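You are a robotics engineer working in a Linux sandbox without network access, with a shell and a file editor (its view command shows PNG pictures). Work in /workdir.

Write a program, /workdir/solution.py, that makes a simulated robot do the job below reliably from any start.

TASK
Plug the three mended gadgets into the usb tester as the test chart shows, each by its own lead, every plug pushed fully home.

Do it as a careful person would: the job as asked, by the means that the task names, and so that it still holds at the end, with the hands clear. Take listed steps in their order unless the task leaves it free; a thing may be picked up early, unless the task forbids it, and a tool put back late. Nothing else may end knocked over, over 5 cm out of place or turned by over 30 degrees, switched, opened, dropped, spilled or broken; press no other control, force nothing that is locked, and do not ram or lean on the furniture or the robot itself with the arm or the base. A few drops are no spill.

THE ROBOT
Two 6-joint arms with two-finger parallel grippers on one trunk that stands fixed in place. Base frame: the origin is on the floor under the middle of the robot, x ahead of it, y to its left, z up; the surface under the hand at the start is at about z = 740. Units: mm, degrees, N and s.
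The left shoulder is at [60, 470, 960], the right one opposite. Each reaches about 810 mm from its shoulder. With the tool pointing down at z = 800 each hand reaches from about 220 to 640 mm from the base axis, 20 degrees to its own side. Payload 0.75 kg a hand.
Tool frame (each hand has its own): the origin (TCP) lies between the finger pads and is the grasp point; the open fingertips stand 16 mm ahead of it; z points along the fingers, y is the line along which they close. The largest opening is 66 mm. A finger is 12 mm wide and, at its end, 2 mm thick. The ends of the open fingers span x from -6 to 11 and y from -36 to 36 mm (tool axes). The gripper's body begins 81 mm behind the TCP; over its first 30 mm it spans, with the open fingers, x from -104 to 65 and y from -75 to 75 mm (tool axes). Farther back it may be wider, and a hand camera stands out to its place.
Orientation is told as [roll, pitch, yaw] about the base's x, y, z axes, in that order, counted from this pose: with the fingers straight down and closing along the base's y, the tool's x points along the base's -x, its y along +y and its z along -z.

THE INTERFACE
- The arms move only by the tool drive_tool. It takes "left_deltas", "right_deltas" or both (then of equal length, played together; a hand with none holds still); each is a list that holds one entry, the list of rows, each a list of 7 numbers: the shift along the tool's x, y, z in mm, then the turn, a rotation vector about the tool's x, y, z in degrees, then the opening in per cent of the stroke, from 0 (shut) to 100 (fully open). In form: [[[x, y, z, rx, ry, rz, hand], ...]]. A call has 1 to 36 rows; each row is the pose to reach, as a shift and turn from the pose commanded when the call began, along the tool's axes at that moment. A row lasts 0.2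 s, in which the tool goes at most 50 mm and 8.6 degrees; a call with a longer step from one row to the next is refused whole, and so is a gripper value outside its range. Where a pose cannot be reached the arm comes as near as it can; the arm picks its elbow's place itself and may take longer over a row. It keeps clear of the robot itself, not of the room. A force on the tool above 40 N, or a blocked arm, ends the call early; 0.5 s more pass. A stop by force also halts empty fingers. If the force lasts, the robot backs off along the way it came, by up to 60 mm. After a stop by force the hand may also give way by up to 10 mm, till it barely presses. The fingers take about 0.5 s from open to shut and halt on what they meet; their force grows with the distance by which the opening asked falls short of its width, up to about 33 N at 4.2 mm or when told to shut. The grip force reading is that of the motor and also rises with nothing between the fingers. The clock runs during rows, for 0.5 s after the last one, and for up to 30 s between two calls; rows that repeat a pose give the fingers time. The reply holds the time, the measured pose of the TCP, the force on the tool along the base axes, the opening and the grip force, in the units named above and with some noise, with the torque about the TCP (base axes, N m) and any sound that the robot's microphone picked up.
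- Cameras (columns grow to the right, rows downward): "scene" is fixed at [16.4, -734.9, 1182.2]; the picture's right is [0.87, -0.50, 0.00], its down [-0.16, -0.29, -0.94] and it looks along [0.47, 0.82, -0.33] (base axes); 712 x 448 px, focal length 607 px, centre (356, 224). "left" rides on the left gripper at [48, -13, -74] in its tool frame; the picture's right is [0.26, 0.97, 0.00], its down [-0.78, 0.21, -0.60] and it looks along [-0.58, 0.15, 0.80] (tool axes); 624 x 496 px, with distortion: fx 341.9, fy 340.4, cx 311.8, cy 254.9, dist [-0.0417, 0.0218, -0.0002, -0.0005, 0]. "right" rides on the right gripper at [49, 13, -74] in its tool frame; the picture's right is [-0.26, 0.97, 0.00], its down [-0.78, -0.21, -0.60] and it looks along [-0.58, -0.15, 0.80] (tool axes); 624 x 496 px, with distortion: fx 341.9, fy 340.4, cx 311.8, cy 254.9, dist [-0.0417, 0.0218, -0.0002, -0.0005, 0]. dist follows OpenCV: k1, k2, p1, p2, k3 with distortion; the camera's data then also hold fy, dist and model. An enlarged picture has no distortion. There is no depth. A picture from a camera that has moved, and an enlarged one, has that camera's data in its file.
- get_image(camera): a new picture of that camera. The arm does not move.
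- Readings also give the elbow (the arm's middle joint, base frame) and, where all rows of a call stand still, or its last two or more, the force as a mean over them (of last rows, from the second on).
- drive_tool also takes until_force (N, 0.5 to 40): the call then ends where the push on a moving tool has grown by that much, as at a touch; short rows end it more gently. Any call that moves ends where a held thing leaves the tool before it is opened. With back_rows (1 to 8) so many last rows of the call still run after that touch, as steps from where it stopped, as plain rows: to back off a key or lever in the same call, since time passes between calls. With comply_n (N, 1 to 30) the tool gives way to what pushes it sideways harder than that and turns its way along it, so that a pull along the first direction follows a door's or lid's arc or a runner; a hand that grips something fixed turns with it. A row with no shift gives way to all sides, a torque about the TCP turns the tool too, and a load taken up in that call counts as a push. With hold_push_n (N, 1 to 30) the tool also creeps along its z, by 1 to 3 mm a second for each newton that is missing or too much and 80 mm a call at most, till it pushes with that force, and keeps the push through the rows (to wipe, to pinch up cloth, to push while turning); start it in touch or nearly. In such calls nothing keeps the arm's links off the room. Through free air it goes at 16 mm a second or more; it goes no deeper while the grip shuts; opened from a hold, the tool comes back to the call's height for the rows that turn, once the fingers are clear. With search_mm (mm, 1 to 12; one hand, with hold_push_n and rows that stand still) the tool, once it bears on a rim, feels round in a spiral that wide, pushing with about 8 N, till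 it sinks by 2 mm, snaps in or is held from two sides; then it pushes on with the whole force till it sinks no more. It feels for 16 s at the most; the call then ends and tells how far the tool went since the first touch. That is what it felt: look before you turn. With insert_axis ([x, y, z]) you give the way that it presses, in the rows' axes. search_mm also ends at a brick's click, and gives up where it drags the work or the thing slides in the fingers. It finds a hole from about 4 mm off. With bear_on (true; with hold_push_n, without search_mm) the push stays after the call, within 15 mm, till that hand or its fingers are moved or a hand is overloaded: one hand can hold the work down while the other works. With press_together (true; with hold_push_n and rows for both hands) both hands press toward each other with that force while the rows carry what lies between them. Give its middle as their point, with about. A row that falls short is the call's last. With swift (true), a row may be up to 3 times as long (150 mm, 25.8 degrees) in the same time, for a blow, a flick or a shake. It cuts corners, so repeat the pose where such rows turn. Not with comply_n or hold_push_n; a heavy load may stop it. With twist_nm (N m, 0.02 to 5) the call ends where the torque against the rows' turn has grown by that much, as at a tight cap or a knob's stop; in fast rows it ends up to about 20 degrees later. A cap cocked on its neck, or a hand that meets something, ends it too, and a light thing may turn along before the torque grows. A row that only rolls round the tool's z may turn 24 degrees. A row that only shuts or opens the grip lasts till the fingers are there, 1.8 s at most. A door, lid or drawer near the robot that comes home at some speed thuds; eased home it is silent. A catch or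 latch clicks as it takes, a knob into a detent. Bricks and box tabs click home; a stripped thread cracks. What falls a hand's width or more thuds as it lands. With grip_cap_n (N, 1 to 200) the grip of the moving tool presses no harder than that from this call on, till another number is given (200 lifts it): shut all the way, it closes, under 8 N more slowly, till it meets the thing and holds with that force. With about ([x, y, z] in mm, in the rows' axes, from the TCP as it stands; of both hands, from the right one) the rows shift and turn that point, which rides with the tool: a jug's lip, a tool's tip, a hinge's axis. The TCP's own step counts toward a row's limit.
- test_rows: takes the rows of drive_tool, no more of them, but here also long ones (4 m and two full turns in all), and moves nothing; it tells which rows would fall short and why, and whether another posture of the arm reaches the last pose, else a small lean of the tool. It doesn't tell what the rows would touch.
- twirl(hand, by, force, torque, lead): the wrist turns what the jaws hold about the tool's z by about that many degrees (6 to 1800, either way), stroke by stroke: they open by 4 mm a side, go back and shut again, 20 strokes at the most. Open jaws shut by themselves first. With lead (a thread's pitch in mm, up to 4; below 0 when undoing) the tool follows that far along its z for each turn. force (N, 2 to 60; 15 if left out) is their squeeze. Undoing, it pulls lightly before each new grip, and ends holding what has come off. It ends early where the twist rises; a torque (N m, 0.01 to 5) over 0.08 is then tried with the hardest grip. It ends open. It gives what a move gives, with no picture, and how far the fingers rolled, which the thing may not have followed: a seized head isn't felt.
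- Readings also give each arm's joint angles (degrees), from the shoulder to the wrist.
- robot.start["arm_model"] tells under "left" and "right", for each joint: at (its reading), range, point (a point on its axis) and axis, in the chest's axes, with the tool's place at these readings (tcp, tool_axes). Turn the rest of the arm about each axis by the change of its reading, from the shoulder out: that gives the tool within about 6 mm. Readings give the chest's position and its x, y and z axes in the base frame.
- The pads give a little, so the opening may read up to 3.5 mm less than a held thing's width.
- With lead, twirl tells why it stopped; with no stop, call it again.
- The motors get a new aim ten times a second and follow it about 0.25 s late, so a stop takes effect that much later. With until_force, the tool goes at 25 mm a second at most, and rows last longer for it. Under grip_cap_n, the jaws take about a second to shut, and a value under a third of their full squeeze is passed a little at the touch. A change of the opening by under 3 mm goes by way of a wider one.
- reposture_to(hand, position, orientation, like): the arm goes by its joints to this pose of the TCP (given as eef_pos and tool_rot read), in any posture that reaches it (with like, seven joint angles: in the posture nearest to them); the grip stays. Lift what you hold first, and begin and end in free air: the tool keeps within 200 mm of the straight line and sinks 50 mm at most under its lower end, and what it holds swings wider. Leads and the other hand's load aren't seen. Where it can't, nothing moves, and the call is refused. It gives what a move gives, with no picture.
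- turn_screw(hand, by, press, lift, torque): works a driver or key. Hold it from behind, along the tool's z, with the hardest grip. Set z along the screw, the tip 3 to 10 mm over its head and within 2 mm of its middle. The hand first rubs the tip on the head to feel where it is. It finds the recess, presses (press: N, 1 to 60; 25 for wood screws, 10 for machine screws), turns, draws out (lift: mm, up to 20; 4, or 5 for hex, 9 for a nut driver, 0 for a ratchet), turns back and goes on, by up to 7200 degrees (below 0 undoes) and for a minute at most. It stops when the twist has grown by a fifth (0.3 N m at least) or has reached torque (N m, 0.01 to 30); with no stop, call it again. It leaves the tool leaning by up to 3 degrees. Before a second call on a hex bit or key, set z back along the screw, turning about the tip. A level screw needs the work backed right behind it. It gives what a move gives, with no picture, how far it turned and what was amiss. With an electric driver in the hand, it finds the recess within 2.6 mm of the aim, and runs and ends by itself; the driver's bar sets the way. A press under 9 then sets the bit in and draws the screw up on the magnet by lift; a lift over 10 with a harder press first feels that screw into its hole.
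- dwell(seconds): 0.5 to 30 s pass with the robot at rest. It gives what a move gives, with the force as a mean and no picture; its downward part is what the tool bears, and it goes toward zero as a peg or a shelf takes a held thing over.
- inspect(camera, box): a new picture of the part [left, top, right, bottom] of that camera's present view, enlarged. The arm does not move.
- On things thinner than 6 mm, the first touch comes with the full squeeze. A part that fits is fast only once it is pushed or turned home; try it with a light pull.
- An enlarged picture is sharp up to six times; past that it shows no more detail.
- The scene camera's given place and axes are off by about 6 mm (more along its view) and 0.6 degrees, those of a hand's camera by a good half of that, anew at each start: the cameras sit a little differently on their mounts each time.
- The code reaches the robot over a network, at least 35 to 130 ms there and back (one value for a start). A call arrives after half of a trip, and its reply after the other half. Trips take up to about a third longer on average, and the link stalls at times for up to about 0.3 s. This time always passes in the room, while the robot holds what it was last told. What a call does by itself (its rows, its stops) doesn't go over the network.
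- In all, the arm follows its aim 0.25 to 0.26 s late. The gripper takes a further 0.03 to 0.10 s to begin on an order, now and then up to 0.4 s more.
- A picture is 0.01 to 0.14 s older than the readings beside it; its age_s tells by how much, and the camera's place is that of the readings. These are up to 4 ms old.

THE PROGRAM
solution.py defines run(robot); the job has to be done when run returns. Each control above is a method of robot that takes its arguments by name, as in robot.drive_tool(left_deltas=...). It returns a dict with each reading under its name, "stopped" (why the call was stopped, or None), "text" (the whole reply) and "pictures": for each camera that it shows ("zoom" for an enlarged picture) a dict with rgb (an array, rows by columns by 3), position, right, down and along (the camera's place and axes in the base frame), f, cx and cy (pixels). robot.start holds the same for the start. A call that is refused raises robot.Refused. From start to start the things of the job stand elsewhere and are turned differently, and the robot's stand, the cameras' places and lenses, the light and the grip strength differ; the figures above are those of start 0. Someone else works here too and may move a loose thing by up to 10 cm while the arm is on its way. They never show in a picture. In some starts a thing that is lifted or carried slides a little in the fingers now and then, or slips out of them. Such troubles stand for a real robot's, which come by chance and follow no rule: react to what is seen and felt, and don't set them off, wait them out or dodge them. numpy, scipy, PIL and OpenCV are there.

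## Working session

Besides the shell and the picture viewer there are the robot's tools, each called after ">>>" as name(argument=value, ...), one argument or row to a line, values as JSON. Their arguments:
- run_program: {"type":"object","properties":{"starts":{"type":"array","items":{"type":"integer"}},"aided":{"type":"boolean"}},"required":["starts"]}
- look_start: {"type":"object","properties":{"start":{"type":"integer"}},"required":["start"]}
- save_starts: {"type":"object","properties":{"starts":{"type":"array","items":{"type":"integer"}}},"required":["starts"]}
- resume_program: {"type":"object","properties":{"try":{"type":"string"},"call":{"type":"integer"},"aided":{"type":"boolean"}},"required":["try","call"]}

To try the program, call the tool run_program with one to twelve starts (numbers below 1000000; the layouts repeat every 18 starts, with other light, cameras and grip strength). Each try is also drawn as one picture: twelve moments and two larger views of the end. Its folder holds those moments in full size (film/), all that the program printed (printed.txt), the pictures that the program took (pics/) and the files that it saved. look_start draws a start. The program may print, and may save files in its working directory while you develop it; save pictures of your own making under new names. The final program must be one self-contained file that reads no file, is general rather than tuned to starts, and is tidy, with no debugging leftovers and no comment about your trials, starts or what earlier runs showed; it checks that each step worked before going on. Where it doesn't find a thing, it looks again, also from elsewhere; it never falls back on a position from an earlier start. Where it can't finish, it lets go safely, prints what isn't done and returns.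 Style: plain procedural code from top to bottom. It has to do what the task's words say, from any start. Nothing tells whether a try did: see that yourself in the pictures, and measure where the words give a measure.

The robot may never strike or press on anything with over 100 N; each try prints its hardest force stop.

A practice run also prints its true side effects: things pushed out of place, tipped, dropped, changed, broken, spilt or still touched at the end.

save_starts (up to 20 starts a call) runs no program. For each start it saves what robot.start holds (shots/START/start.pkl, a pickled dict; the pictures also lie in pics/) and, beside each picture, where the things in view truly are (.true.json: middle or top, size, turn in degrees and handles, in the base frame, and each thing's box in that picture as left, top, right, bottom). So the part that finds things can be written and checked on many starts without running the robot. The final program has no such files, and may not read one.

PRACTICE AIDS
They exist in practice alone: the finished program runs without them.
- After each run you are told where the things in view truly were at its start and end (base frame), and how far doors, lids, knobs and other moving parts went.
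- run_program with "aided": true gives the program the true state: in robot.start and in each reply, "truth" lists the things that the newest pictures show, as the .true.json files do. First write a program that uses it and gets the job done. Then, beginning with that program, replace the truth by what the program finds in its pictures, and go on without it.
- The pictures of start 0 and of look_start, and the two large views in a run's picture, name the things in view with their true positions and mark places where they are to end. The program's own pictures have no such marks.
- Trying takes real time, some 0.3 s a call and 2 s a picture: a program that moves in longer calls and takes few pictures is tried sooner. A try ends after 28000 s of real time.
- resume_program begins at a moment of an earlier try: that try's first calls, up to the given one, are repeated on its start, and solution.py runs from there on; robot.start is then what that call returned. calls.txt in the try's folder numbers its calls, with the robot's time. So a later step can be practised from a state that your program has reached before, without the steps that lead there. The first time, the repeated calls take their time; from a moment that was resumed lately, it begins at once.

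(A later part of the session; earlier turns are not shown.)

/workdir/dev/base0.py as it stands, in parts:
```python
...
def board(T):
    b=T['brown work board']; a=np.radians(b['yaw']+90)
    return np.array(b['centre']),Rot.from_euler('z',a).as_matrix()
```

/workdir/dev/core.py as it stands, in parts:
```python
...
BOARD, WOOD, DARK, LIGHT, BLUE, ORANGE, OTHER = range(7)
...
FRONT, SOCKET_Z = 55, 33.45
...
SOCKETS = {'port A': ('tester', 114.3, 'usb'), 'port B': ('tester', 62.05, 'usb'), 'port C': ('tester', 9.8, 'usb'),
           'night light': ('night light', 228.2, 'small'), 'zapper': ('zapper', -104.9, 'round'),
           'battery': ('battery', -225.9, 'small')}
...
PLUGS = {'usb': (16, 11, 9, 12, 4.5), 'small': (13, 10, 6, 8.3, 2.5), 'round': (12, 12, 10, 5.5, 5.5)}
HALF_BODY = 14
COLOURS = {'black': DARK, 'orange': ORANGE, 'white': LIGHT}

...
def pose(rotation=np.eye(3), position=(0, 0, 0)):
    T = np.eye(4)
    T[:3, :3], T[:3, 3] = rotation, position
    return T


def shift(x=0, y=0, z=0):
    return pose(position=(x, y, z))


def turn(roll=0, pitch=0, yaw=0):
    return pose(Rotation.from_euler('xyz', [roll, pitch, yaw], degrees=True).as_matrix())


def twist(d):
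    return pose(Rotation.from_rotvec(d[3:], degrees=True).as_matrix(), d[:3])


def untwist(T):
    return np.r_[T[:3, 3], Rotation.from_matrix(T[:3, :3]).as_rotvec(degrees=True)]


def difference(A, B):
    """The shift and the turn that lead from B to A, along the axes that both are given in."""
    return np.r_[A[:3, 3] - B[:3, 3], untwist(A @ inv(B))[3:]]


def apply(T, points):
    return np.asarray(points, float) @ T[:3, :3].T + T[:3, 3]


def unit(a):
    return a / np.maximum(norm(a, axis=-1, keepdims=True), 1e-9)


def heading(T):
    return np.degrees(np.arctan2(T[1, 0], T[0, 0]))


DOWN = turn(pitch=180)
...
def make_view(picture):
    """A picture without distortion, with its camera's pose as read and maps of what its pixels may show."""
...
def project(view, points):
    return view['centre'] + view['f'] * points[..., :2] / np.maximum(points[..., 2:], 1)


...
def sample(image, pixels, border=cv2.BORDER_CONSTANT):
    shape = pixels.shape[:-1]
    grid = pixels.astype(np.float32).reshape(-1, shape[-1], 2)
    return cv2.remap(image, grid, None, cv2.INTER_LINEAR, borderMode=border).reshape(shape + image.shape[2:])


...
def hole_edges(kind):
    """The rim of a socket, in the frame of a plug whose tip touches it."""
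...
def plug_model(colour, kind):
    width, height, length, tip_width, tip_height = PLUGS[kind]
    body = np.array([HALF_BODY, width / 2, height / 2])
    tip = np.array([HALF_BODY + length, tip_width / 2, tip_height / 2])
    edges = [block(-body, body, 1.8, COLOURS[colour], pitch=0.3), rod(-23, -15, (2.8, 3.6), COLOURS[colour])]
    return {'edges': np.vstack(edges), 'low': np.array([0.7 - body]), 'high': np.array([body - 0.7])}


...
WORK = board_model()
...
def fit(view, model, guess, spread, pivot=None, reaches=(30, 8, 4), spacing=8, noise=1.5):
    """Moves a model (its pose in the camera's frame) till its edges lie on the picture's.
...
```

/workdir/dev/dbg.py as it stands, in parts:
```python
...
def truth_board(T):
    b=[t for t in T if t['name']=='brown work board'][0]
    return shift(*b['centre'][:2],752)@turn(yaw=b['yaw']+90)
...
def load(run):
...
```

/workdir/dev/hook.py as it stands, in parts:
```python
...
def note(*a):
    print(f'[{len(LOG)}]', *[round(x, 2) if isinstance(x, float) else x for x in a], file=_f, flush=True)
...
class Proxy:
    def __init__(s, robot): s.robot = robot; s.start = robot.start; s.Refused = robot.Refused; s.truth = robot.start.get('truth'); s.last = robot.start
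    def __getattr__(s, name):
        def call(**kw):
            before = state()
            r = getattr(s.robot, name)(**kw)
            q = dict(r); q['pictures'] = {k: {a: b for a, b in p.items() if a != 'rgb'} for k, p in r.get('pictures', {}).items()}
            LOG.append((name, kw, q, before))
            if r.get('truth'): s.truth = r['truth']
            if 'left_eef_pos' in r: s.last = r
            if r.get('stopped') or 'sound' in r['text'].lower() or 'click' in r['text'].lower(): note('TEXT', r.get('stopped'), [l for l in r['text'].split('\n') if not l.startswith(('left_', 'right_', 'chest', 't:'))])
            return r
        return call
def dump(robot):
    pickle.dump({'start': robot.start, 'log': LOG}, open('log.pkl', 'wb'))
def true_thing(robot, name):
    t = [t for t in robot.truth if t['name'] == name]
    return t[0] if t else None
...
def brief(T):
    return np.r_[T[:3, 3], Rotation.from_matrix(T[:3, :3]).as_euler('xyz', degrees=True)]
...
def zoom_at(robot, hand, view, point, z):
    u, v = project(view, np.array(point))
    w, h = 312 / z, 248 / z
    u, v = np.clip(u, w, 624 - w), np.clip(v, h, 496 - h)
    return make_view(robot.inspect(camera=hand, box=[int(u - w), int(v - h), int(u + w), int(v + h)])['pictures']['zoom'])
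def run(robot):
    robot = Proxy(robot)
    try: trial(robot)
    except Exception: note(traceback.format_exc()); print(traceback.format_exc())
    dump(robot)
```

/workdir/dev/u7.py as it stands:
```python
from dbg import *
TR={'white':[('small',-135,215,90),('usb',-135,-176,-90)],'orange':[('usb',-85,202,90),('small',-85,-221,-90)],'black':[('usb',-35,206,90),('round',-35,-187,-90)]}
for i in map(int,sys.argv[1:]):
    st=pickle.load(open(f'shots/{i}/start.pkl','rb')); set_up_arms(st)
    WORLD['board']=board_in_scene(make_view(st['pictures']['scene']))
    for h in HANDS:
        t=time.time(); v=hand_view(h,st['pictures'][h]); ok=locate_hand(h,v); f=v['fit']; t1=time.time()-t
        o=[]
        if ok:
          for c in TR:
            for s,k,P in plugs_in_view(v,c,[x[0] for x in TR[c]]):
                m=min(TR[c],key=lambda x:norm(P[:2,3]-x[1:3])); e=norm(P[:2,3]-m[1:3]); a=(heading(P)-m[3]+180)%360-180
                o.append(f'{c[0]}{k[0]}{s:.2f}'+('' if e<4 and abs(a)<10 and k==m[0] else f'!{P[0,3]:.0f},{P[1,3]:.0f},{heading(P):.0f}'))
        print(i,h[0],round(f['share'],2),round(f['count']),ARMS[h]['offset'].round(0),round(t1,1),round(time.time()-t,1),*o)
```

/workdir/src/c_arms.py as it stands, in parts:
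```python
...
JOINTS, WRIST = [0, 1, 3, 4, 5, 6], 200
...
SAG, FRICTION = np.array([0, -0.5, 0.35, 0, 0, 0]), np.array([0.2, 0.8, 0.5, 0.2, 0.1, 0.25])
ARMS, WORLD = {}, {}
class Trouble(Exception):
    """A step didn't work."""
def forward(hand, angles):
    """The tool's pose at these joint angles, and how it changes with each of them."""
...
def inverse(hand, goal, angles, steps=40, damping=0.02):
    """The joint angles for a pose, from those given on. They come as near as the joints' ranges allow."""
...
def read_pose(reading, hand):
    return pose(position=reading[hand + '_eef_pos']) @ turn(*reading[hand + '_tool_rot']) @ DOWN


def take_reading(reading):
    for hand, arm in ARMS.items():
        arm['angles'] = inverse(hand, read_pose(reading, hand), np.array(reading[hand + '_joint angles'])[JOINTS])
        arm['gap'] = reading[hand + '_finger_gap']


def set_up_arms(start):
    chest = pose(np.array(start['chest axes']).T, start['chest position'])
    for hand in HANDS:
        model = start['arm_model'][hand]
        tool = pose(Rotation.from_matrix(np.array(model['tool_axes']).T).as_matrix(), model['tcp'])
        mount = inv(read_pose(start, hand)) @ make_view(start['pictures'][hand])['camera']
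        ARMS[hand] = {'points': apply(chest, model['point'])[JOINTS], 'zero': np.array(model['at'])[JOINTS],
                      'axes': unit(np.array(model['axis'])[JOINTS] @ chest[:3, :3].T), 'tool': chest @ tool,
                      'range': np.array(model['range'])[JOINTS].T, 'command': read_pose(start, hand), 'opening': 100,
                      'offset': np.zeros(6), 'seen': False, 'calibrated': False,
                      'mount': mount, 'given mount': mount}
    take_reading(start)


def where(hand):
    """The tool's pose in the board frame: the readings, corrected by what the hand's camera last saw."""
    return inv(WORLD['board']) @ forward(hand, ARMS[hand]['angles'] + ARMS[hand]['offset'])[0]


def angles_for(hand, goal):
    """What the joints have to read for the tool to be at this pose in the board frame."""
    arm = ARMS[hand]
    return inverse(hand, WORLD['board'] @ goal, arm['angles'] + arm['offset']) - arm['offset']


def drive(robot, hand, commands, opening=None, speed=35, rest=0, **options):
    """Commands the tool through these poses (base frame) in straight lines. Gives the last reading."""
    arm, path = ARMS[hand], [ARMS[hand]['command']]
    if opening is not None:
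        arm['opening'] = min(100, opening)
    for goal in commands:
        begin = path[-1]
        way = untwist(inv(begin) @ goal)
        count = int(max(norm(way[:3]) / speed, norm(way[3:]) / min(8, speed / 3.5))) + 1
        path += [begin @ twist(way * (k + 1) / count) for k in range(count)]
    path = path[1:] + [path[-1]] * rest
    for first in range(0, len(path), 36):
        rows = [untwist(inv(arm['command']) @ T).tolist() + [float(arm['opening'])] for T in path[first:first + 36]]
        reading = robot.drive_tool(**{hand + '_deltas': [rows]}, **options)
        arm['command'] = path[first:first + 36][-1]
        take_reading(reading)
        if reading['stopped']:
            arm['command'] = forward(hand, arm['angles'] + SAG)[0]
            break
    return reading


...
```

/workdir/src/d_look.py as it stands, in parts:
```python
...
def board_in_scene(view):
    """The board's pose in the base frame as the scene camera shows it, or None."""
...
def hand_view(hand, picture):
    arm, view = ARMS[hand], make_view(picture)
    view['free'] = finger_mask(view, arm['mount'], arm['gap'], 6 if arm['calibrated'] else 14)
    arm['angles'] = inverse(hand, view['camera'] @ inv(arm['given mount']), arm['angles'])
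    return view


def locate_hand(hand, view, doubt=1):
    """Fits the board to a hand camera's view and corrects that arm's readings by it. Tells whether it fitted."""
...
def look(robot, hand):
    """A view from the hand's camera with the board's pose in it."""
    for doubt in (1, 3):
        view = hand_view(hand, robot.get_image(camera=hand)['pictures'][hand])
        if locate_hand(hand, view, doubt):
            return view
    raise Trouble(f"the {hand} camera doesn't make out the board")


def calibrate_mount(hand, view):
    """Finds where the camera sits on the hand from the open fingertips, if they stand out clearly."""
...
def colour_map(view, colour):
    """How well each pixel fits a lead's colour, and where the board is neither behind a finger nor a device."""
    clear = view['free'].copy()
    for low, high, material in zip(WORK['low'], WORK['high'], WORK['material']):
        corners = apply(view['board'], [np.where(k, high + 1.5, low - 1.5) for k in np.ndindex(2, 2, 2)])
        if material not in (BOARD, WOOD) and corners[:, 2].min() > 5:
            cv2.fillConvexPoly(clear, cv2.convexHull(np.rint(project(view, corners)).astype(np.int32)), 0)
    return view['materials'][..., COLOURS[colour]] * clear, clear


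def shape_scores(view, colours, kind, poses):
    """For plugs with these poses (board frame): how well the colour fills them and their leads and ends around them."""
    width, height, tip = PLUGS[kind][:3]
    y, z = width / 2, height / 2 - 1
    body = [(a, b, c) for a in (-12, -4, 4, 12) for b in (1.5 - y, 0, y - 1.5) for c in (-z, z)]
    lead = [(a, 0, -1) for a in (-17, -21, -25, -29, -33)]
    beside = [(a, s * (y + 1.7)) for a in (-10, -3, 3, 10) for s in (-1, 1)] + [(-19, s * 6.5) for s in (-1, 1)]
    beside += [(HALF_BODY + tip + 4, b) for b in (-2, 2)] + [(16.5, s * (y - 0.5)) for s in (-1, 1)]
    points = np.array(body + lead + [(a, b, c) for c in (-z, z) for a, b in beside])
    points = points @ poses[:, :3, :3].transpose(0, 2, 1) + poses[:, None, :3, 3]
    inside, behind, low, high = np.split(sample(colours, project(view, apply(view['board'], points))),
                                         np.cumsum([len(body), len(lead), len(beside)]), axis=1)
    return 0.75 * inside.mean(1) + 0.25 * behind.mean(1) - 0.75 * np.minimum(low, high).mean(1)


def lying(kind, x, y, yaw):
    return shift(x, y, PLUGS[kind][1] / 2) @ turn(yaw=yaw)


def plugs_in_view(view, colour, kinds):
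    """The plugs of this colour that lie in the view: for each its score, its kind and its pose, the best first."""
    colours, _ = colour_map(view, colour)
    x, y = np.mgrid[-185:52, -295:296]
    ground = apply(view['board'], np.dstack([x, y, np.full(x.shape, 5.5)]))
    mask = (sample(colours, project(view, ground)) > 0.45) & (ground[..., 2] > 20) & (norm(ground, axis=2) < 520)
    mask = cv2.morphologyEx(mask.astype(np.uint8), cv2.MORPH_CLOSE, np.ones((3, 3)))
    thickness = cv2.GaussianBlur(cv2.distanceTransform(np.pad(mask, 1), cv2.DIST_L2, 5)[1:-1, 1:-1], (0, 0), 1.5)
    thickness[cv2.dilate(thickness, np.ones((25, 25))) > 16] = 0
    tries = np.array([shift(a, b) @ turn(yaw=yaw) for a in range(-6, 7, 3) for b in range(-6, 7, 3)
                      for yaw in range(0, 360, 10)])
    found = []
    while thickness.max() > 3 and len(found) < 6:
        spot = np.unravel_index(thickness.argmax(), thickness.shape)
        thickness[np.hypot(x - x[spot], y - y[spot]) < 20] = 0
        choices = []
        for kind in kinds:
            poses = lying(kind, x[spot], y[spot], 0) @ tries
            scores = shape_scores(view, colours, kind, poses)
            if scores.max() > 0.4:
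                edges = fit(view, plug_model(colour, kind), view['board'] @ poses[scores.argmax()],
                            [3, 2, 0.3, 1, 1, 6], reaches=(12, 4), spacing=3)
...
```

```bash
cd /workdir; python3 - <<'EOF'
p='src/d_look.py'; s=open(p).read()
a=s.index('def shape_scores('); 
s=s[:a]+'''def shape_scores(view, colours, kind, poses):
    """For plugs with these poses (board frame): how well the colour fills body and lead and ends beside them."""
    width, height, tip = PLUGS[kind][:3]
    y, z = width / 2, height / 2 - 1
    body = [(a, b, c) for a in (-12, -4, 4, 12) for b in (1.5 - y, 0, y - 1.5) for c in (-z, z)]
    lead = [(a, 0, -1) for a in (-17, -21, -25, -29, -33)]
    side = [(-19, 6.5), (-10, y + 1.7), (-3, y + 1.7), (3, y + 1.7), (10, y + 1.7), (16.5, y - 0.5), (tip + 18, 2)]
    beside = [(a, s * b, c) for c in (-z, z) for s in (-1, 1) for a, b in side]
    points = np.array(body + lead + beside) @ poses[:, :3, :3].transpose(0, 2, 1) + poses[:, None, :3, 3]
    inside, behind, outside = np.split(sample(colours, project(view, apply(view['board'], points))),
                                       [len(body), len(body) + len(lead)], axis=1)
    outside = outside.reshape(len(poses), 2, 2, len(side)).min(1).mean(2).max(1)
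    return 0.75 * inside.mean(1) + 0.25 * behind.mean(1) - 0.75 * outside


def best_plug(view, colour, colours, kind, poses):
    """Of plugs with these poses the one that the view shows best, fitted to its edges: a score and the pose."""
    scores = shape_scores(view, colours, kind, poses)
    if scores.max() < 0.3:
        return 0, None
    found = fit(view, plug_model(colour, kind), view['board'] @ poses[scores.argmax()], [3, 2, 0.3, 0.7, 0.7, 6],
                reaches=(14, 4), spacing=3)
    P = inv(view['board']) @ found['pose']
    return (shape_scores(view, colours, kind, P[None])[0] + found['share']) / 2, P


def lying(kind, x, y, yaw):
    return shift(x, y, PLUGS[kind][1] / 2) @ turn(yaw=yaw)


def around(P, distances, angles):
    return np.array([P @ shift(x, y) for x in distances for y in distances])[:, None] @ [turn(yaw=a) for a in angles]


def plugs_in_view(view, colour, kinds):
    """The plugs of this colour that lie in the view: for each a score, its kind and its pose, the best first."""
    colours = colour_map(view, colour)
    x, y = np.mgrid[-175:52, -280:281]
    ground = apply(view['board'], np.dstack([x, y, np.full(x.shape, 5.5)]))
    mask = (sample(colours, project(view, ground)) > 0.45) & (ground[..., 2] > 20) & (norm(ground, axis=2) < 420)
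    mask = cv2.morphologyEx(mask.astype(np.uint8), cv2.MORPH_CLOSE, np.ones((3, 3)))
    thickness = cv2.GaussianBlur(cv2.distanceTransform(np.pad(mask, 1), cv2.DIST_L2, 5)[1:-1, 1:-1], (0, 0), 1.5)
    if colour == 'white':
        thickness[(x < -163) | (abs(y) > 272)] = 0
    found = []
    for _ in range(8):
        spot = np.unravel_index(thickness.argmax(), thickness.shape)
        if thickness[spot] < 3:
            break
        choices = []
        for kind in kinds:
            poses = around(lying(kind, x[spot], y[spot], 0), range(-6, 7, 3), range(0, 360, 10)).reshape(-1, 4, 4)
            choices.append((*best_plug(view, colour, colours, kind, poses), kind))
        score, P, kind = max(choices, key=lambda choice: choice[0])
        thickness[np.hypot(x - x[spot], y - y[spot]) < 16] = 0
        if score > 0.45:
            found.append((score, kind, P))
            thickness[np.hypot(x - apply(P, [-8, 0, 0])[0], y - apply(P, [-8, 0, 0])[1]) < 22] = 0
    return sorted(found, key=lambda plug: -plug[0])


def held_plug(view, hand, colour, kind, held):
    """Fits the plug between the fingers, beginning with its last known pose in the tool frame."""
    camera = inv(ARMS[hand]['mount'])
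    found = max((fit(view, plug_model(colour, kind), camera @ held, spread, reaches=reaches, spacing=3)
                 for spread, reaches in (([1, 0.3, 1, 0.5, 2, 0.5], (8, 4)), ([4, 0.3, 3, 0.5, 8, 0.5], (30, 8, 4)))),
                key=lambda f: f['count'])
    view['held'] = found
    return inv(camera) @ found['pose'], found['share']


def socket_in_view(view, socket, mouth):
    """The pose of a socket's mouth (board frame). Its device has some play between the cleats."""
    hole = {'edges': hole_edges(SOCKETS[socket][2])}
    found = fit(view, hole, view['board'] @ mouth, [1.2, 1.5, 0.15, 0.1, 0.1, 0.1], reaches=(12, 4), spacing=1.5)
    view['hole'] = found
    return inv(view['board']) @ found['pose'] if found['share'] > 0.35 else mouth
'''
s=s.replace('''    """How well each pixel fits a lead's colour, and where the board is neither behind a finger nor a device."""''','''    """How well each pixel fits a lead's colour; 0 on the fingers and on the devices."""''').replace("* clear, clear","* clear")
s=s.replace('''        if locate_hand(hand, view, doubt):
            return view
''','''        if locate_hand(hand, view, doubt):
            note('  look', hand, round(view['fit']['share'], 2), round(view['fit']['count']), ARMS[hand]['offset'])  #DEV
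            return view
''')
open(p,'w').write(s)

p='src/c_arms.py'; s=open(p).read()
a=s.index('def drive(')
s=s[:a]+'''def wrist_distance(hand, goal):
    return norm(apply(WORLD['board'] @ goal, [0, 0, -WRIST]) - ARMS[hand]['points'][1])


def drive(robot, hand, commands, opening=None, speed=35, rest=0):
    """Commands the tool through these poses (base frame) in straight lines. Gives the last reading."""
    arm, path = ARMS[hand], [ARMS[hand]['command']]
    arm['opening'] = arm['opening'] if opening is None else opening
    for goal in commands:
        begin = path[-1]
        way = untwist(inv(begin) @ goal)
        count = int(max(norm(way[:3]) / speed, norm(way[3:]) / min(8, speed / 3))) + 1
        path += [begin @ twist(way * (k + 1) / count) for k in range(count)]
    path = path[1:] + [path[-1]] * rest
    for first in range(0, len(path), 36):
        part = path[first:first + 36]
        rows = [untwist(inv(arm['command']) @ T).tolist() + [min(100.0, arm['opening'] / 0.66)] for T in part]
        reading = robot.drive_tool(**{hand + '_deltas': [rows]})
        take_reading(reading)
        arm['command'] = read_pose(reading, hand) if reading['stopped'] else part[-1]
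        if reading['stopped']:
            raise Trouble(f"the {hand} arm was {reading['stopped']}")
    return reading


def move(robot, hand, goals, opening=None, speed=35, rest=0):
    """Moves the tool through these poses (board frame), commanding each joint beyond its goal by its friction."""
    arm, commands = ARMS[hand], []
    angles = arm['angles']
    for goal in goals:
        before, angles = angles, angles_for(hand, goal, angles)
        ahead = SAG + FRICTION * np.clip((angles - before) / 0.2, -1, 1)
        commands += [forward(hand, before + ahead)[0], forward(hand, angles + ahead)[0]]
    reading = drive(robot, hand, commands, opening, speed, rest)
    miss = difference(where(hand), goals[-1])
    if norm(miss[:3]) > 15 or norm(miss[3:]) > 5:
        note('MISS', hand, miss)  #DEV
        arm['command'] = forward(hand, arm['angles'] + ahead)[0]
    return reading


def grip(robot, hand, opening):
    return drive(robot, hand, [], opening, rest=4)


def relax(robot, hand):
    """Takes the load off an arm that presses on something."""
    drive(robot, hand, [forward(hand, ARMS[hand]['angles'] + SAG)[0]], speed=6, rest=1)
'''
s=s.replace('''def angles_for(hand, goal):''','''def angles_for(hand, goal, near):''').replace("""    return inverse(hand, WORLD['board'] @ goal, arm['angles'] + arm['offset']) - arm['offset']""","""    return inverse(hand, WORLD['board'] @ goal, near + arm['offset']) - arm['offset']""")
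s=s.replace("'opening': 100","'opening': 66")
open(p,'w').write(s)
EOF
cat > src/e_plan.py <<'EOF'


# ---------------------------------------------------------------- choosing a grasp

def grasp_on(kind, pitch, backward=False):
    """The tool's pose in the plug's frame: fingers on the body's sides, leaning back, their ends just off the board."""
    cos, sin = np.cos(np.radians(pitch)), np.sin(np.radians(pitch))
    place = shift(5.5 - 3.3 * cos - 16.4 * sin, 0, 1.5 + 16.4 * cos + max(7.1 * sin, -3.3 * sin) - PLUGS[kind][1] / 2)
    return turn(yaw=180 * backward) @ place @ turn(pitch=-pitch) @ DOWN


def seat(socket):
    """The pose of a plug that is fully home."""
    return shift(FRONT - HALF_BODY, SOCKETS[socket][1], SOCKET_Z)


def hand_is_clear(T, gap):
    """Whether fingers, gripper body and camera stay off the devices and their cleats at this tool pose."""
    y = gap / 2
    finger = [(x, y + out * k, z) for x, out, z in ((7, 2, 16), (-3, 2, 16), (12, 12, -10), (-8, 12, -10),
                                                    (18, 20, -35), (-14, 20, -35), (29, 42, -60), (-18, 42, -60))
              for k in (0, 1)]
    body = [(x, y, -81) for x in (-104, -70, -35, 0, 35, 65) for y in (0, 25, 50, 75)] + [(82, 30, -66), (82, 0, -66)]
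    points = apply(T, np.vstack([finger + body, np.array(finger + body) * [1, -1, 1]]))[:, None]
    inside = ((points > WORK['low'] - 4) & (points < WORK['high'] + 4)).all(2)
    return not inside[:, WORK['material'] != BOARD].any()


def strain(hand, T, gap):
    """How awkward a tool pose is for an arm: 0 if it is easy, infinite if it can't be taken."""
    arm, distance = ARMS[hand], wrist_distance(hand, T)
    if distance > LONGEST_REACH or not hand_is_clear(T, gap):
        return np.inf
    angles = angles_for(hand, T, angles_for(hand, pose(position=T[:3, 3] + [-80, 0, 50]) @ DOWN, arm['zero']))
    miss = difference(forward(hand, angles + arm['offset'])[0], WORLD['board'] @ T)
    if norm(miss) > 1 or (angles < arm['range'][0] + 5).any() or (angles > arm['range'][1] - 5).any():
        return np.inf
    return max(0, distance - 545) / 10 + max(0, 20 - angles[4]) / 5


def direct_grasp(socket, P):
    """The hand and the grasp with which a plug that lies at P goes straight into its socket, or None."""
    kind, best = SOCKETS[socket][2], (np.inf, None)
    for hand in HANDS:
        for pitch in (30, 35, 25, 40, 20):
            G = grasp_on(kind, pitch)
            cost = abs(pitch - 30) / 6 + strain(hand, seat(socket) @ G, PLUGS[kind][0])
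            if cost < best[0]:
                best = min(best, (cost + strain(hand, P @ G, OPEN) / 2, (hand, G)), key=lambda option: option[0])
    return best[1]


def crowding(view, P):
    """How much of the place that a plug at P and the fingers round it need is seen to be other than bare board."""
    points = apply(view['board'] @ P, [(x, y, -4) for x in range(-10, 31, 4) for y in range(-20, 21, 4)])
    pixels = project(view, points)
    return (sample(view['free'], pixels) * (1 - sample(view['materials'][..., BOARD], pixels)) + 0.1 *
            (1 - sample(view['free'], pixels))).mean()


def relay(view, colour, socket, P):
    """A hand, a grasp and a place to move a plug to, so that it can be plugged in from there; or None."""
    kind = SOCKETS[socket][2]
    others = [T[:3, 3] for name, T in WORLD['plugs'].items() if name != (colour, kind)]
    far_end = [T[:3, 3] for name, T in WORLD['plugs'].items() if name[0] == colour and name[1] != kind]
    slack = [max(300, norm(apply(P, [-24, 0, 0]) - end)) for end in far_end]
    places = [lying(kind, x, y, yaw) for x in (-140, -115, -90, -65, -40) for y in range(-220, 221, 20)
              for yaw in (-90, -45, 0, 45, 90)]
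    places = [Q for Q in places if norm(Q[:2, 3] - P[:2, 3]) > 15 and all(norm(Q[:3, 3] - o) > 45 for o in others)
              and all(norm(apply(Q, [-24, 0, 0]) - end) <= length for end, length in zip(far_end, slack))]
    places.sort(key=lambda Q: norm(Q[:2, 3] - P[:2, 3]) + abs(heading(inv(P) @ Q)) + 500 * crowding(view, Q))
    grasps = [(strain(hand, P @ G, OPEN) + abs(pitch - 25) / 15 + 2 * backward, hand, G)
              for hand in HANDS for backward in (False, True) for pitch in (30, 15, 0, -15)
              for G in [grasp_on(kind, pitch, backward)]]
    grasps = sorted((g for g in grasps if np.isfinite(g[0])), key=lambda g: g[0])
    for spare in (25, 10):
        takers = [hand for hand in HANDS if wrist_distance(hand, seat(socket) @ grasp_on(kind, 40)) < LONGEST_REACH]
        for _, hand, G in grasps:
            for Q in places:
                near = min(wrist_distance(taker, Q @ grasp_on(kind, 30)) for taker in takers) if takers else np.inf
                if max(near, wrist_distance(hand, Q @ G)) < LONGEST_REACH - spare \
                        and np.isfinite(strain(hand, Q @ G, OPEN)) and direct_grasp(socket, Q):
                    return hand, G, Q
    return None
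EOF
cat > src/f_job.py <<'EOF'


# ---------------------------------------------------------------- steps of the job

def kinds_of(colour):
    return [SOCKETS[socket][2] for socket in WORLD['leads'][colour]]


def park(robot, hand):
    goal = inv(WORLD['board']) @ shift(300, 380 if hand == 'left' else -380, 1000) @ DOWN
    if norm(where(hand)[:3, 3] - goal[:3, 3]) > 30:
        move(robot, hand, [shift(z=max(0, 130 - where(hand)[2, 3])) @ where(hand), goal], opening=66)


def go_to(robot, hand, goals, **options):
    """Parks the other hand, then takes this one over the things and through these poses."""
    park(robot, HANDS[hand == 'left'])
    rise = shift(z=max(0, 110 - where(hand)[2, 3])) @ where(hand)
    return move(robot, hand, ([rise] if where(hand)[2, 3] < 95 else []) + goals, **options)


def look_down(robot, x, y, height=130):
    """Looks at a place on the board with the nearer hand and notes the loose plugs in the view."""
    goal = shift(x, y, height) @ DOWN
    hand = min(HANDS, key=lambda h: wrist_distance(h, goal))
    while wrist_distance(hand, goal) > 560:
        toward = apply(inv(WORLD['board']), ARMS[hand]['points'][1]) - goal[:3, 3]
        goal = shift(*10 * unit(toward[:2])) @ goal
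    go_to(robot, hand, [goal], opening=66, rest=1)
    view = look(robot, hand)
    if not ARMS[hand]['calibrated']:
        calibrate_mount(hand, view)
        note('  mount', hand, view['fingers']['share'], ARMS[hand]['mount'][:3, 3] - ARMS[hand]['given mount'][:3, 3])  #DEV
    view['plugs'] = {}
    for colour, sockets in WORLD['leads'].items():
        seated = [seat(s)[:3, 3] for s in sockets if s in WORLD['done']]
        kinds = [SOCKETS[s][2] for s in sockets if s not in WORLD['done']]
        for score, kind, P in plugs_in_view(view, colour, kinds) if kinds else []:
            note('  saw', colour, kind, float(score), brief(P), check(robot, colour, kind))  #DEV
            if (colour, kind) not in view['plugs'] and not any(hides(view, point, P[:3, 3]) for point in seated):
                view['plugs'][colour, kind] = (score, P)
                if score > 0.62:
                    WORLD['plugs'][colour, kind] = P
    return view


def hides(view, front, back):
    eye = inv(view['board'])[:3, 3]
    return norm(np.cross(unit(back - eye), front - eye)) < 18


def find_plug(robot, colour, kind):
    """Looks for a loose plug, first where it was last seen, then all over the board. Gives the view and its pose."""
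    spots = [(x, y) for x in (-50, -125, 15) for y in (170, -170, 0)]
    if (colour, kind) in WORLD['plugs']:
        last = WORLD['plugs'][colour, kind][:2, 3]
        spots = [last] + sorted(spots, key=lambda spot: norm(spot - last))
    best = (0, None, None)
    for count, spot in enumerate(spots):
        view = look_down(robot, *spot)
        if (colour, kind) in view['plugs']:
            best = max(best, (*view['plugs'][colour, kind], view), key=lambda option: option[0])
        if best[0] > 0.62 - 0.03 * count:
            WORLD['plugs'][colour, kind] = best[1]
            return best[2], best[1]
    raise Trouble(f"the {colour} {kind} plug isn't to be seen")


def is_holding(hand, kind):
    return ARMS[hand]['opening'] == 0 and -3.6 < ARMS[hand]['gap'] - PLUGS[kind][0] < 0.8


def pick_up(robot, hand, colour, kind, P, G):
    """Grips a plug that lies at P. Gives its pose in the tool frame."""
    go_to(robot, hand, [shift(z=90) @ P @ G, shift(z=50) @ P @ G], opening=OPEN)
    above = shift(z=20) @ P @ G
    move(robot, hand, [above], speed=10, rest=2)
    bias = above[:3, 3] - where(hand)[:3, 3]
    view = look(robot, hand)
    poses = around(P, range(-6, 7, 2), range(-12, 13, 4)).reshape(-1, 4, 4)
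    score, P = best_plug(view, colour, colour_map(view, colour), kind, poses)
    note('  close', float(score), P is not None and brief(P), check(robot, colour, kind), 'bias', bias)  #DEV
    if score < 0.4:
        raise Trouble(f"the {colour} {kind} plug doesn't lie where it was seen")
    goal = shift(*np.clip(bias, -4, 4)) @ lying(kind, *P[:2, 3], heading(P)) @ G
    move(robot, hand, [shift(z=12) @ goal, goal], speed=5, rest=2)
    note('  down', difference(where(hand), P @ G))  #DEV
    grip(robot, hand, 0)
    if not is_holding(hand, kind):
        raise Trouble(f"the fingers didn't close on the {colour} {kind} plug")
    view = look(robot, hand)
    tool = where(hand)
    ahead = (inv(tool @ inv(G)) @ P)[0, 3]
    P = lying(kind, *apply(tool @ inv(G), [ahead, 0, 0])[:2], heading(tool @ inv(G)))
    found = fit(view, plug_model(colour, kind), view['board'] @ P, [2, 0.5, 0.2, 0.3, 0.3, 0.5], spacing=3,
                reaches=(14, 4))
    held = ARMS[hand]['mount'] @ found['pose']
    note('  gripped', ARMS[hand]['gap'], found['share'], brief(G @ held))  #DEV
    dev_zoom(robot, hand, view, held)  #DEV
    return held


def carry(robot, hand, kind, held, goals):
    """Lifts the held plug and takes it over the other leads through these poses of the plug."""
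    now = where(hand) @ held
    over = [shift(min(0, -30 - T[0, 3]), 0, CARRY_Z - T[2, 3]) @ T for T in (now @ shift(-8), goals[0])]
    move(robot, hand, [T @ inv(held) for T in over + goals], speed=20)
    if not is_holding(hand, kind):
        raise Trouble('the plug slipped out of the fingers')


def let_go(robot, hand):
    grip(robot, hand, ARMS[hand]['gap'] + 13)
    move(robot, hand, [where(hand) @ shift(z=-12), shift(-10, 0, 45) @ where(hand)], speed=12)


def put_down(robot, hand, kind, held, Q):
    carry(robot, hand, kind, held, [shift(z=25) @ Q])
    look(robot, hand)
    move(robot, hand, [Q @ inv(held)], speed=5, rest=2)
    let_go(robot, hand)


def push_home(robot, hand, tip, length):
    """Pushes step by step till the plug snaps in or won't go on. Tells whether it snapped."""
    axis = WORLD['board'][:3, 0]
    for _ in range(16):
        reading = drive(robot, hand, [shift(*2.5 * axis) @ ARMS[hand]['command']], speed=1.3, rest=2)
        force = -np.dot(reading.get(hand + '_mean force', reading[hand + '_contact_force']), axis)
        depth = (where(hand) @ tip)[0, 3] - FRONT - PLAY
        note('  push', brief(where(hand) @ tip), reading.get(hand + '_mean force'), reading.get('heard'))  #DEV
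        if 'snap' in str(reading.get('heard')):
            return True
        if force > (27 if depth > 2 else 21) or depth > length + 6:
            break
    return False


def plug_in(robot, hand, colour, socket, held):
    """Aims the held plug at its socket by the hand's camera, feels for the mouth and pushes the plug home."""
    kind = SOCKETS[socket][2]
    length = PLUGS[kind][2]
    mouth, to_tip = seat(socket) @ shift(HALF_BODY), shift(HALF_BODY + length)
    carry(robot, hand, kind, held, [seat(socket) @ shift(-length - 42)])
    for aside in ((0, 0), (0, 0), (0, 1), (0, -1), (0, 2), (0, -2)):
        tip, before = held @ to_tip, mouth @ shift(-18)
        move(robot, hand, [T @ inv(tip) for T in (before @ shift(-14), before)], speed=3, rest=3)
        bias = -untwist(inv(before) @ where(hand) @ tip)
        view = look(robot, hand)
        seen, share = held_plug(view, hand, colour, kind, held)
        mouth = socket_in_view(view, socket, mouth)
        note('  standoff', socket, 'slip', brief(inv(held) @ seen), share, 'mouth', mouth[:3, 3], view['hole']['share'], 'bias', bias, 'tip', brief(inv(mouth) @ where(hand) @ tip))  #DEV
        dev_zoom(robot, hand, view, held)  #DEV
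        if not is_holding(hand, kind):
            raise Trouble('the plug slipped out of the fingers')
        slip = untwist(inv(held) @ seen)
        if norm(slip[:3]) > 1.2 or norm(slip[3:]) > 3:
            held, tip = seen, seen @ to_tip
        for _ in range(5):
            aim = mouth @ shift(0, *aside)
            reading = move(robot, hand, [aim @ shift(x) @ twist(bias) @ inv(tip) for x in (-13, 3)], speed=3, rest=3)
            by_reading = untwist(inv(aim) @ where(hand) @ tip)  #DEV
            view = look(robot, hand)
            mouth = socket_in_view(view, socket, mouth)
            miss = untwist(inv(mouth @ shift(0, *aside)) @ where(hand) @ tip)
            note('  poke', miss, by_reading[:3], 'mouth', mouth[:3, 3], view['hole']['share'], reading.get(hand + '_mean force'))  #DEV
            if miss[0] > 3.5 or abs(miss[1:3]).max() < 0.8:
                break
            bias[1:] -= 0.8 * miss[1:]
        if push_home(robot, hand, tip, length):
            relax(robot, hand)
            let_go(robot, hand)
            return
        relax(robot, hand)
    raise Trouble(f"the {colour} {kind} plug doesn't go into its socket")


def free_hands(robot):
    """After a trouble: lays down what a hand still holds, well clear of the devices, and opens it."""
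    for hand in HANDS:
        if ARMS[hand]['opening'] == 0:
            tool = where(hand)
            if ARMS[hand]['gap'] > 3 and tool[2, 3] > 28:
                back = shift(min(0, -50 - tool[0, 3])) @ tool
                move(robot, hand, [back, shift(z=21 - tool[2, 3]) @ back], speed=10, rest=2)
            let_go(robot, hand)


def connect(robot, colour, socket):
    kind = SOCKETS[socket][2]
    for _ in range(7):
        try:
            free_hands(robot)
            view, P = find_plug(robot, colour, kind)
            P = lying(kind, *P[:2, 3], heading(P))
            direct = direct_grasp(socket, P)
            if direct:
                hand, G = direct
                note('DIRECT', colour, socket, hand, brief(G @ DOWN)[4], wrist_distance(hand, P @ G), wrist_distance(hand, seat(socket) @ G))  #DEV
                plug_in(robot, hand, colour, socket, pick_up(robot, hand, colour, kind, P, G))
                WORLD['done'].add(socket)
                WORLD['plugs'][colour, kind] = seat(socket)
                note('DONE', colour, socket, robot.last['t'])  #DEV
                return
            plan = relay(view, colour, socket, P)
            if not plan:
                raise Trouble(f'no hand reaches the {colour} {kind} plug')
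            hand, G, Q = plan
            note('RELAY', colour, socket, hand, brief(G @ DOWN), brief(Q))  #DEV
            put_down(robot, hand, kind, pick_up(robot, hand, colour, kind, P, G), Q)
            WORLD['plugs'][colour, kind] = Q
        except Trouble as trouble:
            print(f'{colour} lead to {socket}: {trouble}')
            note('TROUBLE', trouble)  #DEV


def run(robot):
    set_up_arms(robot.start)
    WORLD['board'] = board_in_scene(make_view(robot.start['pictures']['scene']))
    WORLD.update(plugs={}, done=set(),
                 leads={'black': ('zapper', 'port B'), 'orange': ('battery', 'port C'), 'white': ('night light', 'port A')})
    for hand in HANDS:
        locate_hand(hand, hand_view(hand, robot.start['pictures'][hand]))
    for y in (150, -150):
        look_down(robot, -90, y, 150)
    for colour, sockets in WORLD['leads'].items():
        for socket in sockets:
            connect(robot, colour, socket)
    free_hands(robot)
    for hand in HANDS:
        park(robot, hand)
    print('done:', sorted(WORLD['done']))
EOF
python3 - <<'EOF'
p='/workdir/src/a_head.py'; s=open(p).read()
s=s.replace("COLOURS =","OPEN, CARRY_Z, LONGEST_REACH, PLAY = 34, 62, 590, 1.25\nCOLOURS =")
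open(p,'w').write(s)
p='/workdir/dev/hook.py'; s=open(p).read()
s=s[:s.index('def run(robot):')]+'''def check(robot, colour, kind):
    t = true_thing(robot, f'{colour} {kind} plug') if robot.truth else None
    if not t: return ''
    b = true_thing(robot, 'brown work board')
    if b: robot.B = shift(*b['centre'][:2], 752) @ turn(yaw=b['yaw'] + 90)
    return f"truth {apply(inv(robot.B), t['centre']).round(0)} {(t['yaw'] + 90 - heading(robot.B) + 180) % 360 - 180:.0f} tilt {t['tilt']} {t['foot_top_z']}"
def dev_zoom(robot, hand, view, held):
    if ZOOMS: zoom_at(robot, hand, view, apply(inv(ARMS[hand]['mount']) @ held, [0, 0, 0]), 3)
ZOOMS = True
trial = run
def run(robot):
    robot = Proxy(robot); t0 = time.time(); c0 = time.process_time()
    try: trial(robot)
    except Exception: note(traceback.format_exc()); print(traceback.format_exc())
    note('END', robot.last['t'], time.time() - t0, time.process_time() - c0)
    dump(robot)
'''
s=s.replace("if r.get('stopped') or 'sound' in r['text'].lower() or 'click' in r['text'].lower(): note('TEXT', r.get('stopped'), [l for l in r['text'].split('\\n') if not l.startswith(('left_', 'right_', 'chest', 't:'))])","if r.get('stopped') or r.get('heard', 'snap') != 'snap': note('TEXT', r.get('stopped'), r.get('heard'))")
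s=s.replace("s.last = robot.start\n","s.last = robot.start; s.B = None\n")
open(p,'w').write(s)
EOF
cat > build.sh <<'EOF'
#!/bin/bash
# build.sh            -> clean solution.py (lines tagged #DEV removed)
# build.sh files...   -> dev solution.py with those files appended ; dev/core.py is always the clean one
cd /workdir; cat src/[a-z]_*.py | grep -v '#DEV$' > dev/core.py
if [ $# = 0 ]; then cp dev/core.py solution.py; else cat src/[a-z]_*.py "$@" > solution.py; fi
python3 -m py_compile solution.py
EOF
./build.sh dev/hook.py; grep -n "TEXT" dev/hook.py | cut -c1-150; python3 dev/u7.py 0 1 2 7
cat > dev/u8.py <<'EOF'
from dbg import *
J=[('port B',-35,206,90),('zapper',-35,-187,-90),('port C',-85,133,90),('battery',-85,-221,-90),('port A',-130,-90,-90),('night light',-135,215,90)]
for i in range(18):
    st=pickle.load(open(f'shots/{i}/start.pkl','rb')); set_up_arms(st)
    WORLD['board']=truth_board(json.load(open(f'shots/{i}/pics/000_scene.true.json'))['things']); o=[]; t=time.time()
    for s,x,y,yaw in J:
        P=lying(SOCKETS[s][2],x,y,yaw); d=direct_grasp(s,P)
        if d: h,G=d; q=angles_for(h,seat(s)@G,ARMS[h]['zero']); o.append(f"{h[0]} p{np.degrees(np.arccos(-G[2,2])):.0f} {wrist_distance(h,P@G):.0f}/{wrist_distance(h,seat(s)@G):.0f} j5 {q[4]:.0f}".ljust(21))
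        else:
            WORLD['plugs']={}; v={'board':shift(z=100),'free':np.zeros((9,9),np.float32),'materials':np.zeros((9,9,7),np.float32),'centre':np.zeros(2),'f':1}
            r=relay(v,'white',s,P); o.append(('RELAY '+(r[0][0]+str(r[2][:2,3].astype(int))+f'{heading(r[2]):.0f}' if r else 'none')).ljust(21))
    print(i,*o,round(time.time()-t,1))
EOF
python3 dev/u8.py
```

```text
22:            if r.get('stopped') or r.get('heard', 'snap') != 'snap': note('TEXT', r.get('stopped'), r.get('heard'))
0 l 0.51 211 [ 1. -1.  3. -3. -3.  0.] 1.3 1.6 ws0.93 ws0.74!-136,223,89 ou0.82 bu0.88
0 r 0.57 262 [ 1.  0.  1.  1. -1.  1.] 1.4 1.6 wu0.83 wu0.71!-135,-185,-87 os0.82 br0.81
1 l 0.44 201 [ 2. -2.  1.  1. -3.  4.] 1.2 1.3
1 r 0.55 197 [ 0.  1. -1. -1.  0. -1.] 1.2 1.5 os0.95 br0.67!-0,-112,-96 br0.65!3,-100,-106 bu0.56!20,-41,-106 br0.54!12,-64,68
2 l 0.51 229 [ 0.  2. -4.  1.  3. -1.] 1.8 2.0 ws0.92 ws0.74!-136,223,90 ou0.81
2 r 0.49 202 [-2. -1.  1.  2. -1.  1.] 1.2 1.3
7 l 0.5 221 [-1. -1.  2.  4. -1.  3.] 1.4 1.5 ws0.88 ou0.75
7 r 0.42 133 [-0. -1.  1.  2. -0.  2.] 2.2 2.2 os0.93
0 RELAY l[-65 200]90    r p30 521/483 j5 35   r p40 541/543 j5 45   r p30 461/417 j5 22   RELAY r[-140  -40]-90 l p30 508/467 j5 33   2.0
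1 l p30 513/521 j5 45   r p30 528/491 j5 41   l p30 536/562 j5 54   r p30 470/407 j5 26   l p30 521/482 j5 38   l p30 440/408 j5 24   0.4
2 l p30 531/546 j5 53   r p30 458/420 j5 31   r p30 514/510 j5 46   r p30 399/342 j5 19   RELAY r[-140  -60]-90 l p30 470/414 j5 31   2.3
3 l p30 551/563 j5 54   r p30 488/451 j5 34   r p30 541/538 j5 50   r p30 429/375 j5 20   RELAY r[-140  -60]-90 l p30 484/440 j5 30   1.0
4 r p30 532/483 j5 41   r p30 403/365 j5 22   r p30 443/443 j5 34   r p20 323/343 j5 20   r p30 407/526 j5 49   l p30 563/499 j5 43   0.5
5 RELAY l[-65 160]90    r p30 480/443 j5 30   r p30 523/522 j5 45   r p30 420/379 j5 17   RELAY r[-140    0]-90 l p30 542/500 j5 38   6.4
6 l p30 539/554 j5 54   r p30 474/436 j5 32   r p30 526/523 j5 47   r p30 414/362 j5 19   RELAY r[-140  -60]-90 l p30 477/423 j5 31   1.2
7 l p30 550/561 j5 54   r p30 494/456 j5 34   r p30 547/544 j5 51   r p30 434/380 j5 21   RELAY r[-140  -60]-90 l p30 481/439 j5 30   1.2
8 l p30 547/558 j5 53   r p30 480/443 j5 34   r p30 537/533 j5 50   r p30 421/364 j5 21   RELAY r[-140  -60]-90 l p30 479/436 j5 30   1.2
9 r p30 516/468 j5 40   r p30 383/345 j5 21   r p30 428/426 j5 34   r p40 345/257 j5 21   r p30 393/511 j5 47   l p30 554/485 j5 42   0.7
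10 l p30 569/579 j5 58   r p30 510/472 j5 34   r p35 544/545 j5 47   r p30 450/402 j5 21   RELAY r[-140  -60]-90 l p30 499/459 j5 32   0.9
11 l p30 544/558 j5 55   r p30 492/454 j5 32   r p30 540/538 j5 48   r p30 432/384 j5 19   RELAY r[-140  -60]-90 l p30 481/429 j5 31   1.1
12 l p30 567/577 j5 57   r p30 514/477 j5 35   r p35 549/550 j5 48   r p30 454/406 j5 22   RELAY r[-140  -60]-90 l p30 497/457 j5 31   0.8
13 l p30 534/547 j5 52   r p30 481/443 j5 33   r p30 536/532 j5 49   r p30 422/366 j5 20   RELAY r[-140  -60]-90 l p30 469/420 j5 30   1.3
14 l p30 523/527 j5 44   r p25 584/570 j5 56   l p30 538/565 j5 53   r p30 536/479 j5 33   l p30 520/491 j5 36   l p30 444/426 j5 24   0.3
15 l p30 546/556 j5 53   r p30 485/448 j5 34   r p30 542/538 j5 50   r p30 427/368 j5 21   RELAY r[-140  -60]-90 l p30 477/436 j5 29   1.1
16 r p30 531/483 j5 40   r p30 404/366 j5 21   r p30 443/443 j5 34   r p20 325/346 j5 20   r p30 406/525 j5 48   l p30 562/495 j5 43   0.4
17 l p30 539/553 j5 53   r p30 490/452 j5 33   r p30 541/538 j5 49   r p30 431/378 j5 20   RELAY r[-140  -60]-90 l p30 475/425 j5 30   1.3
```

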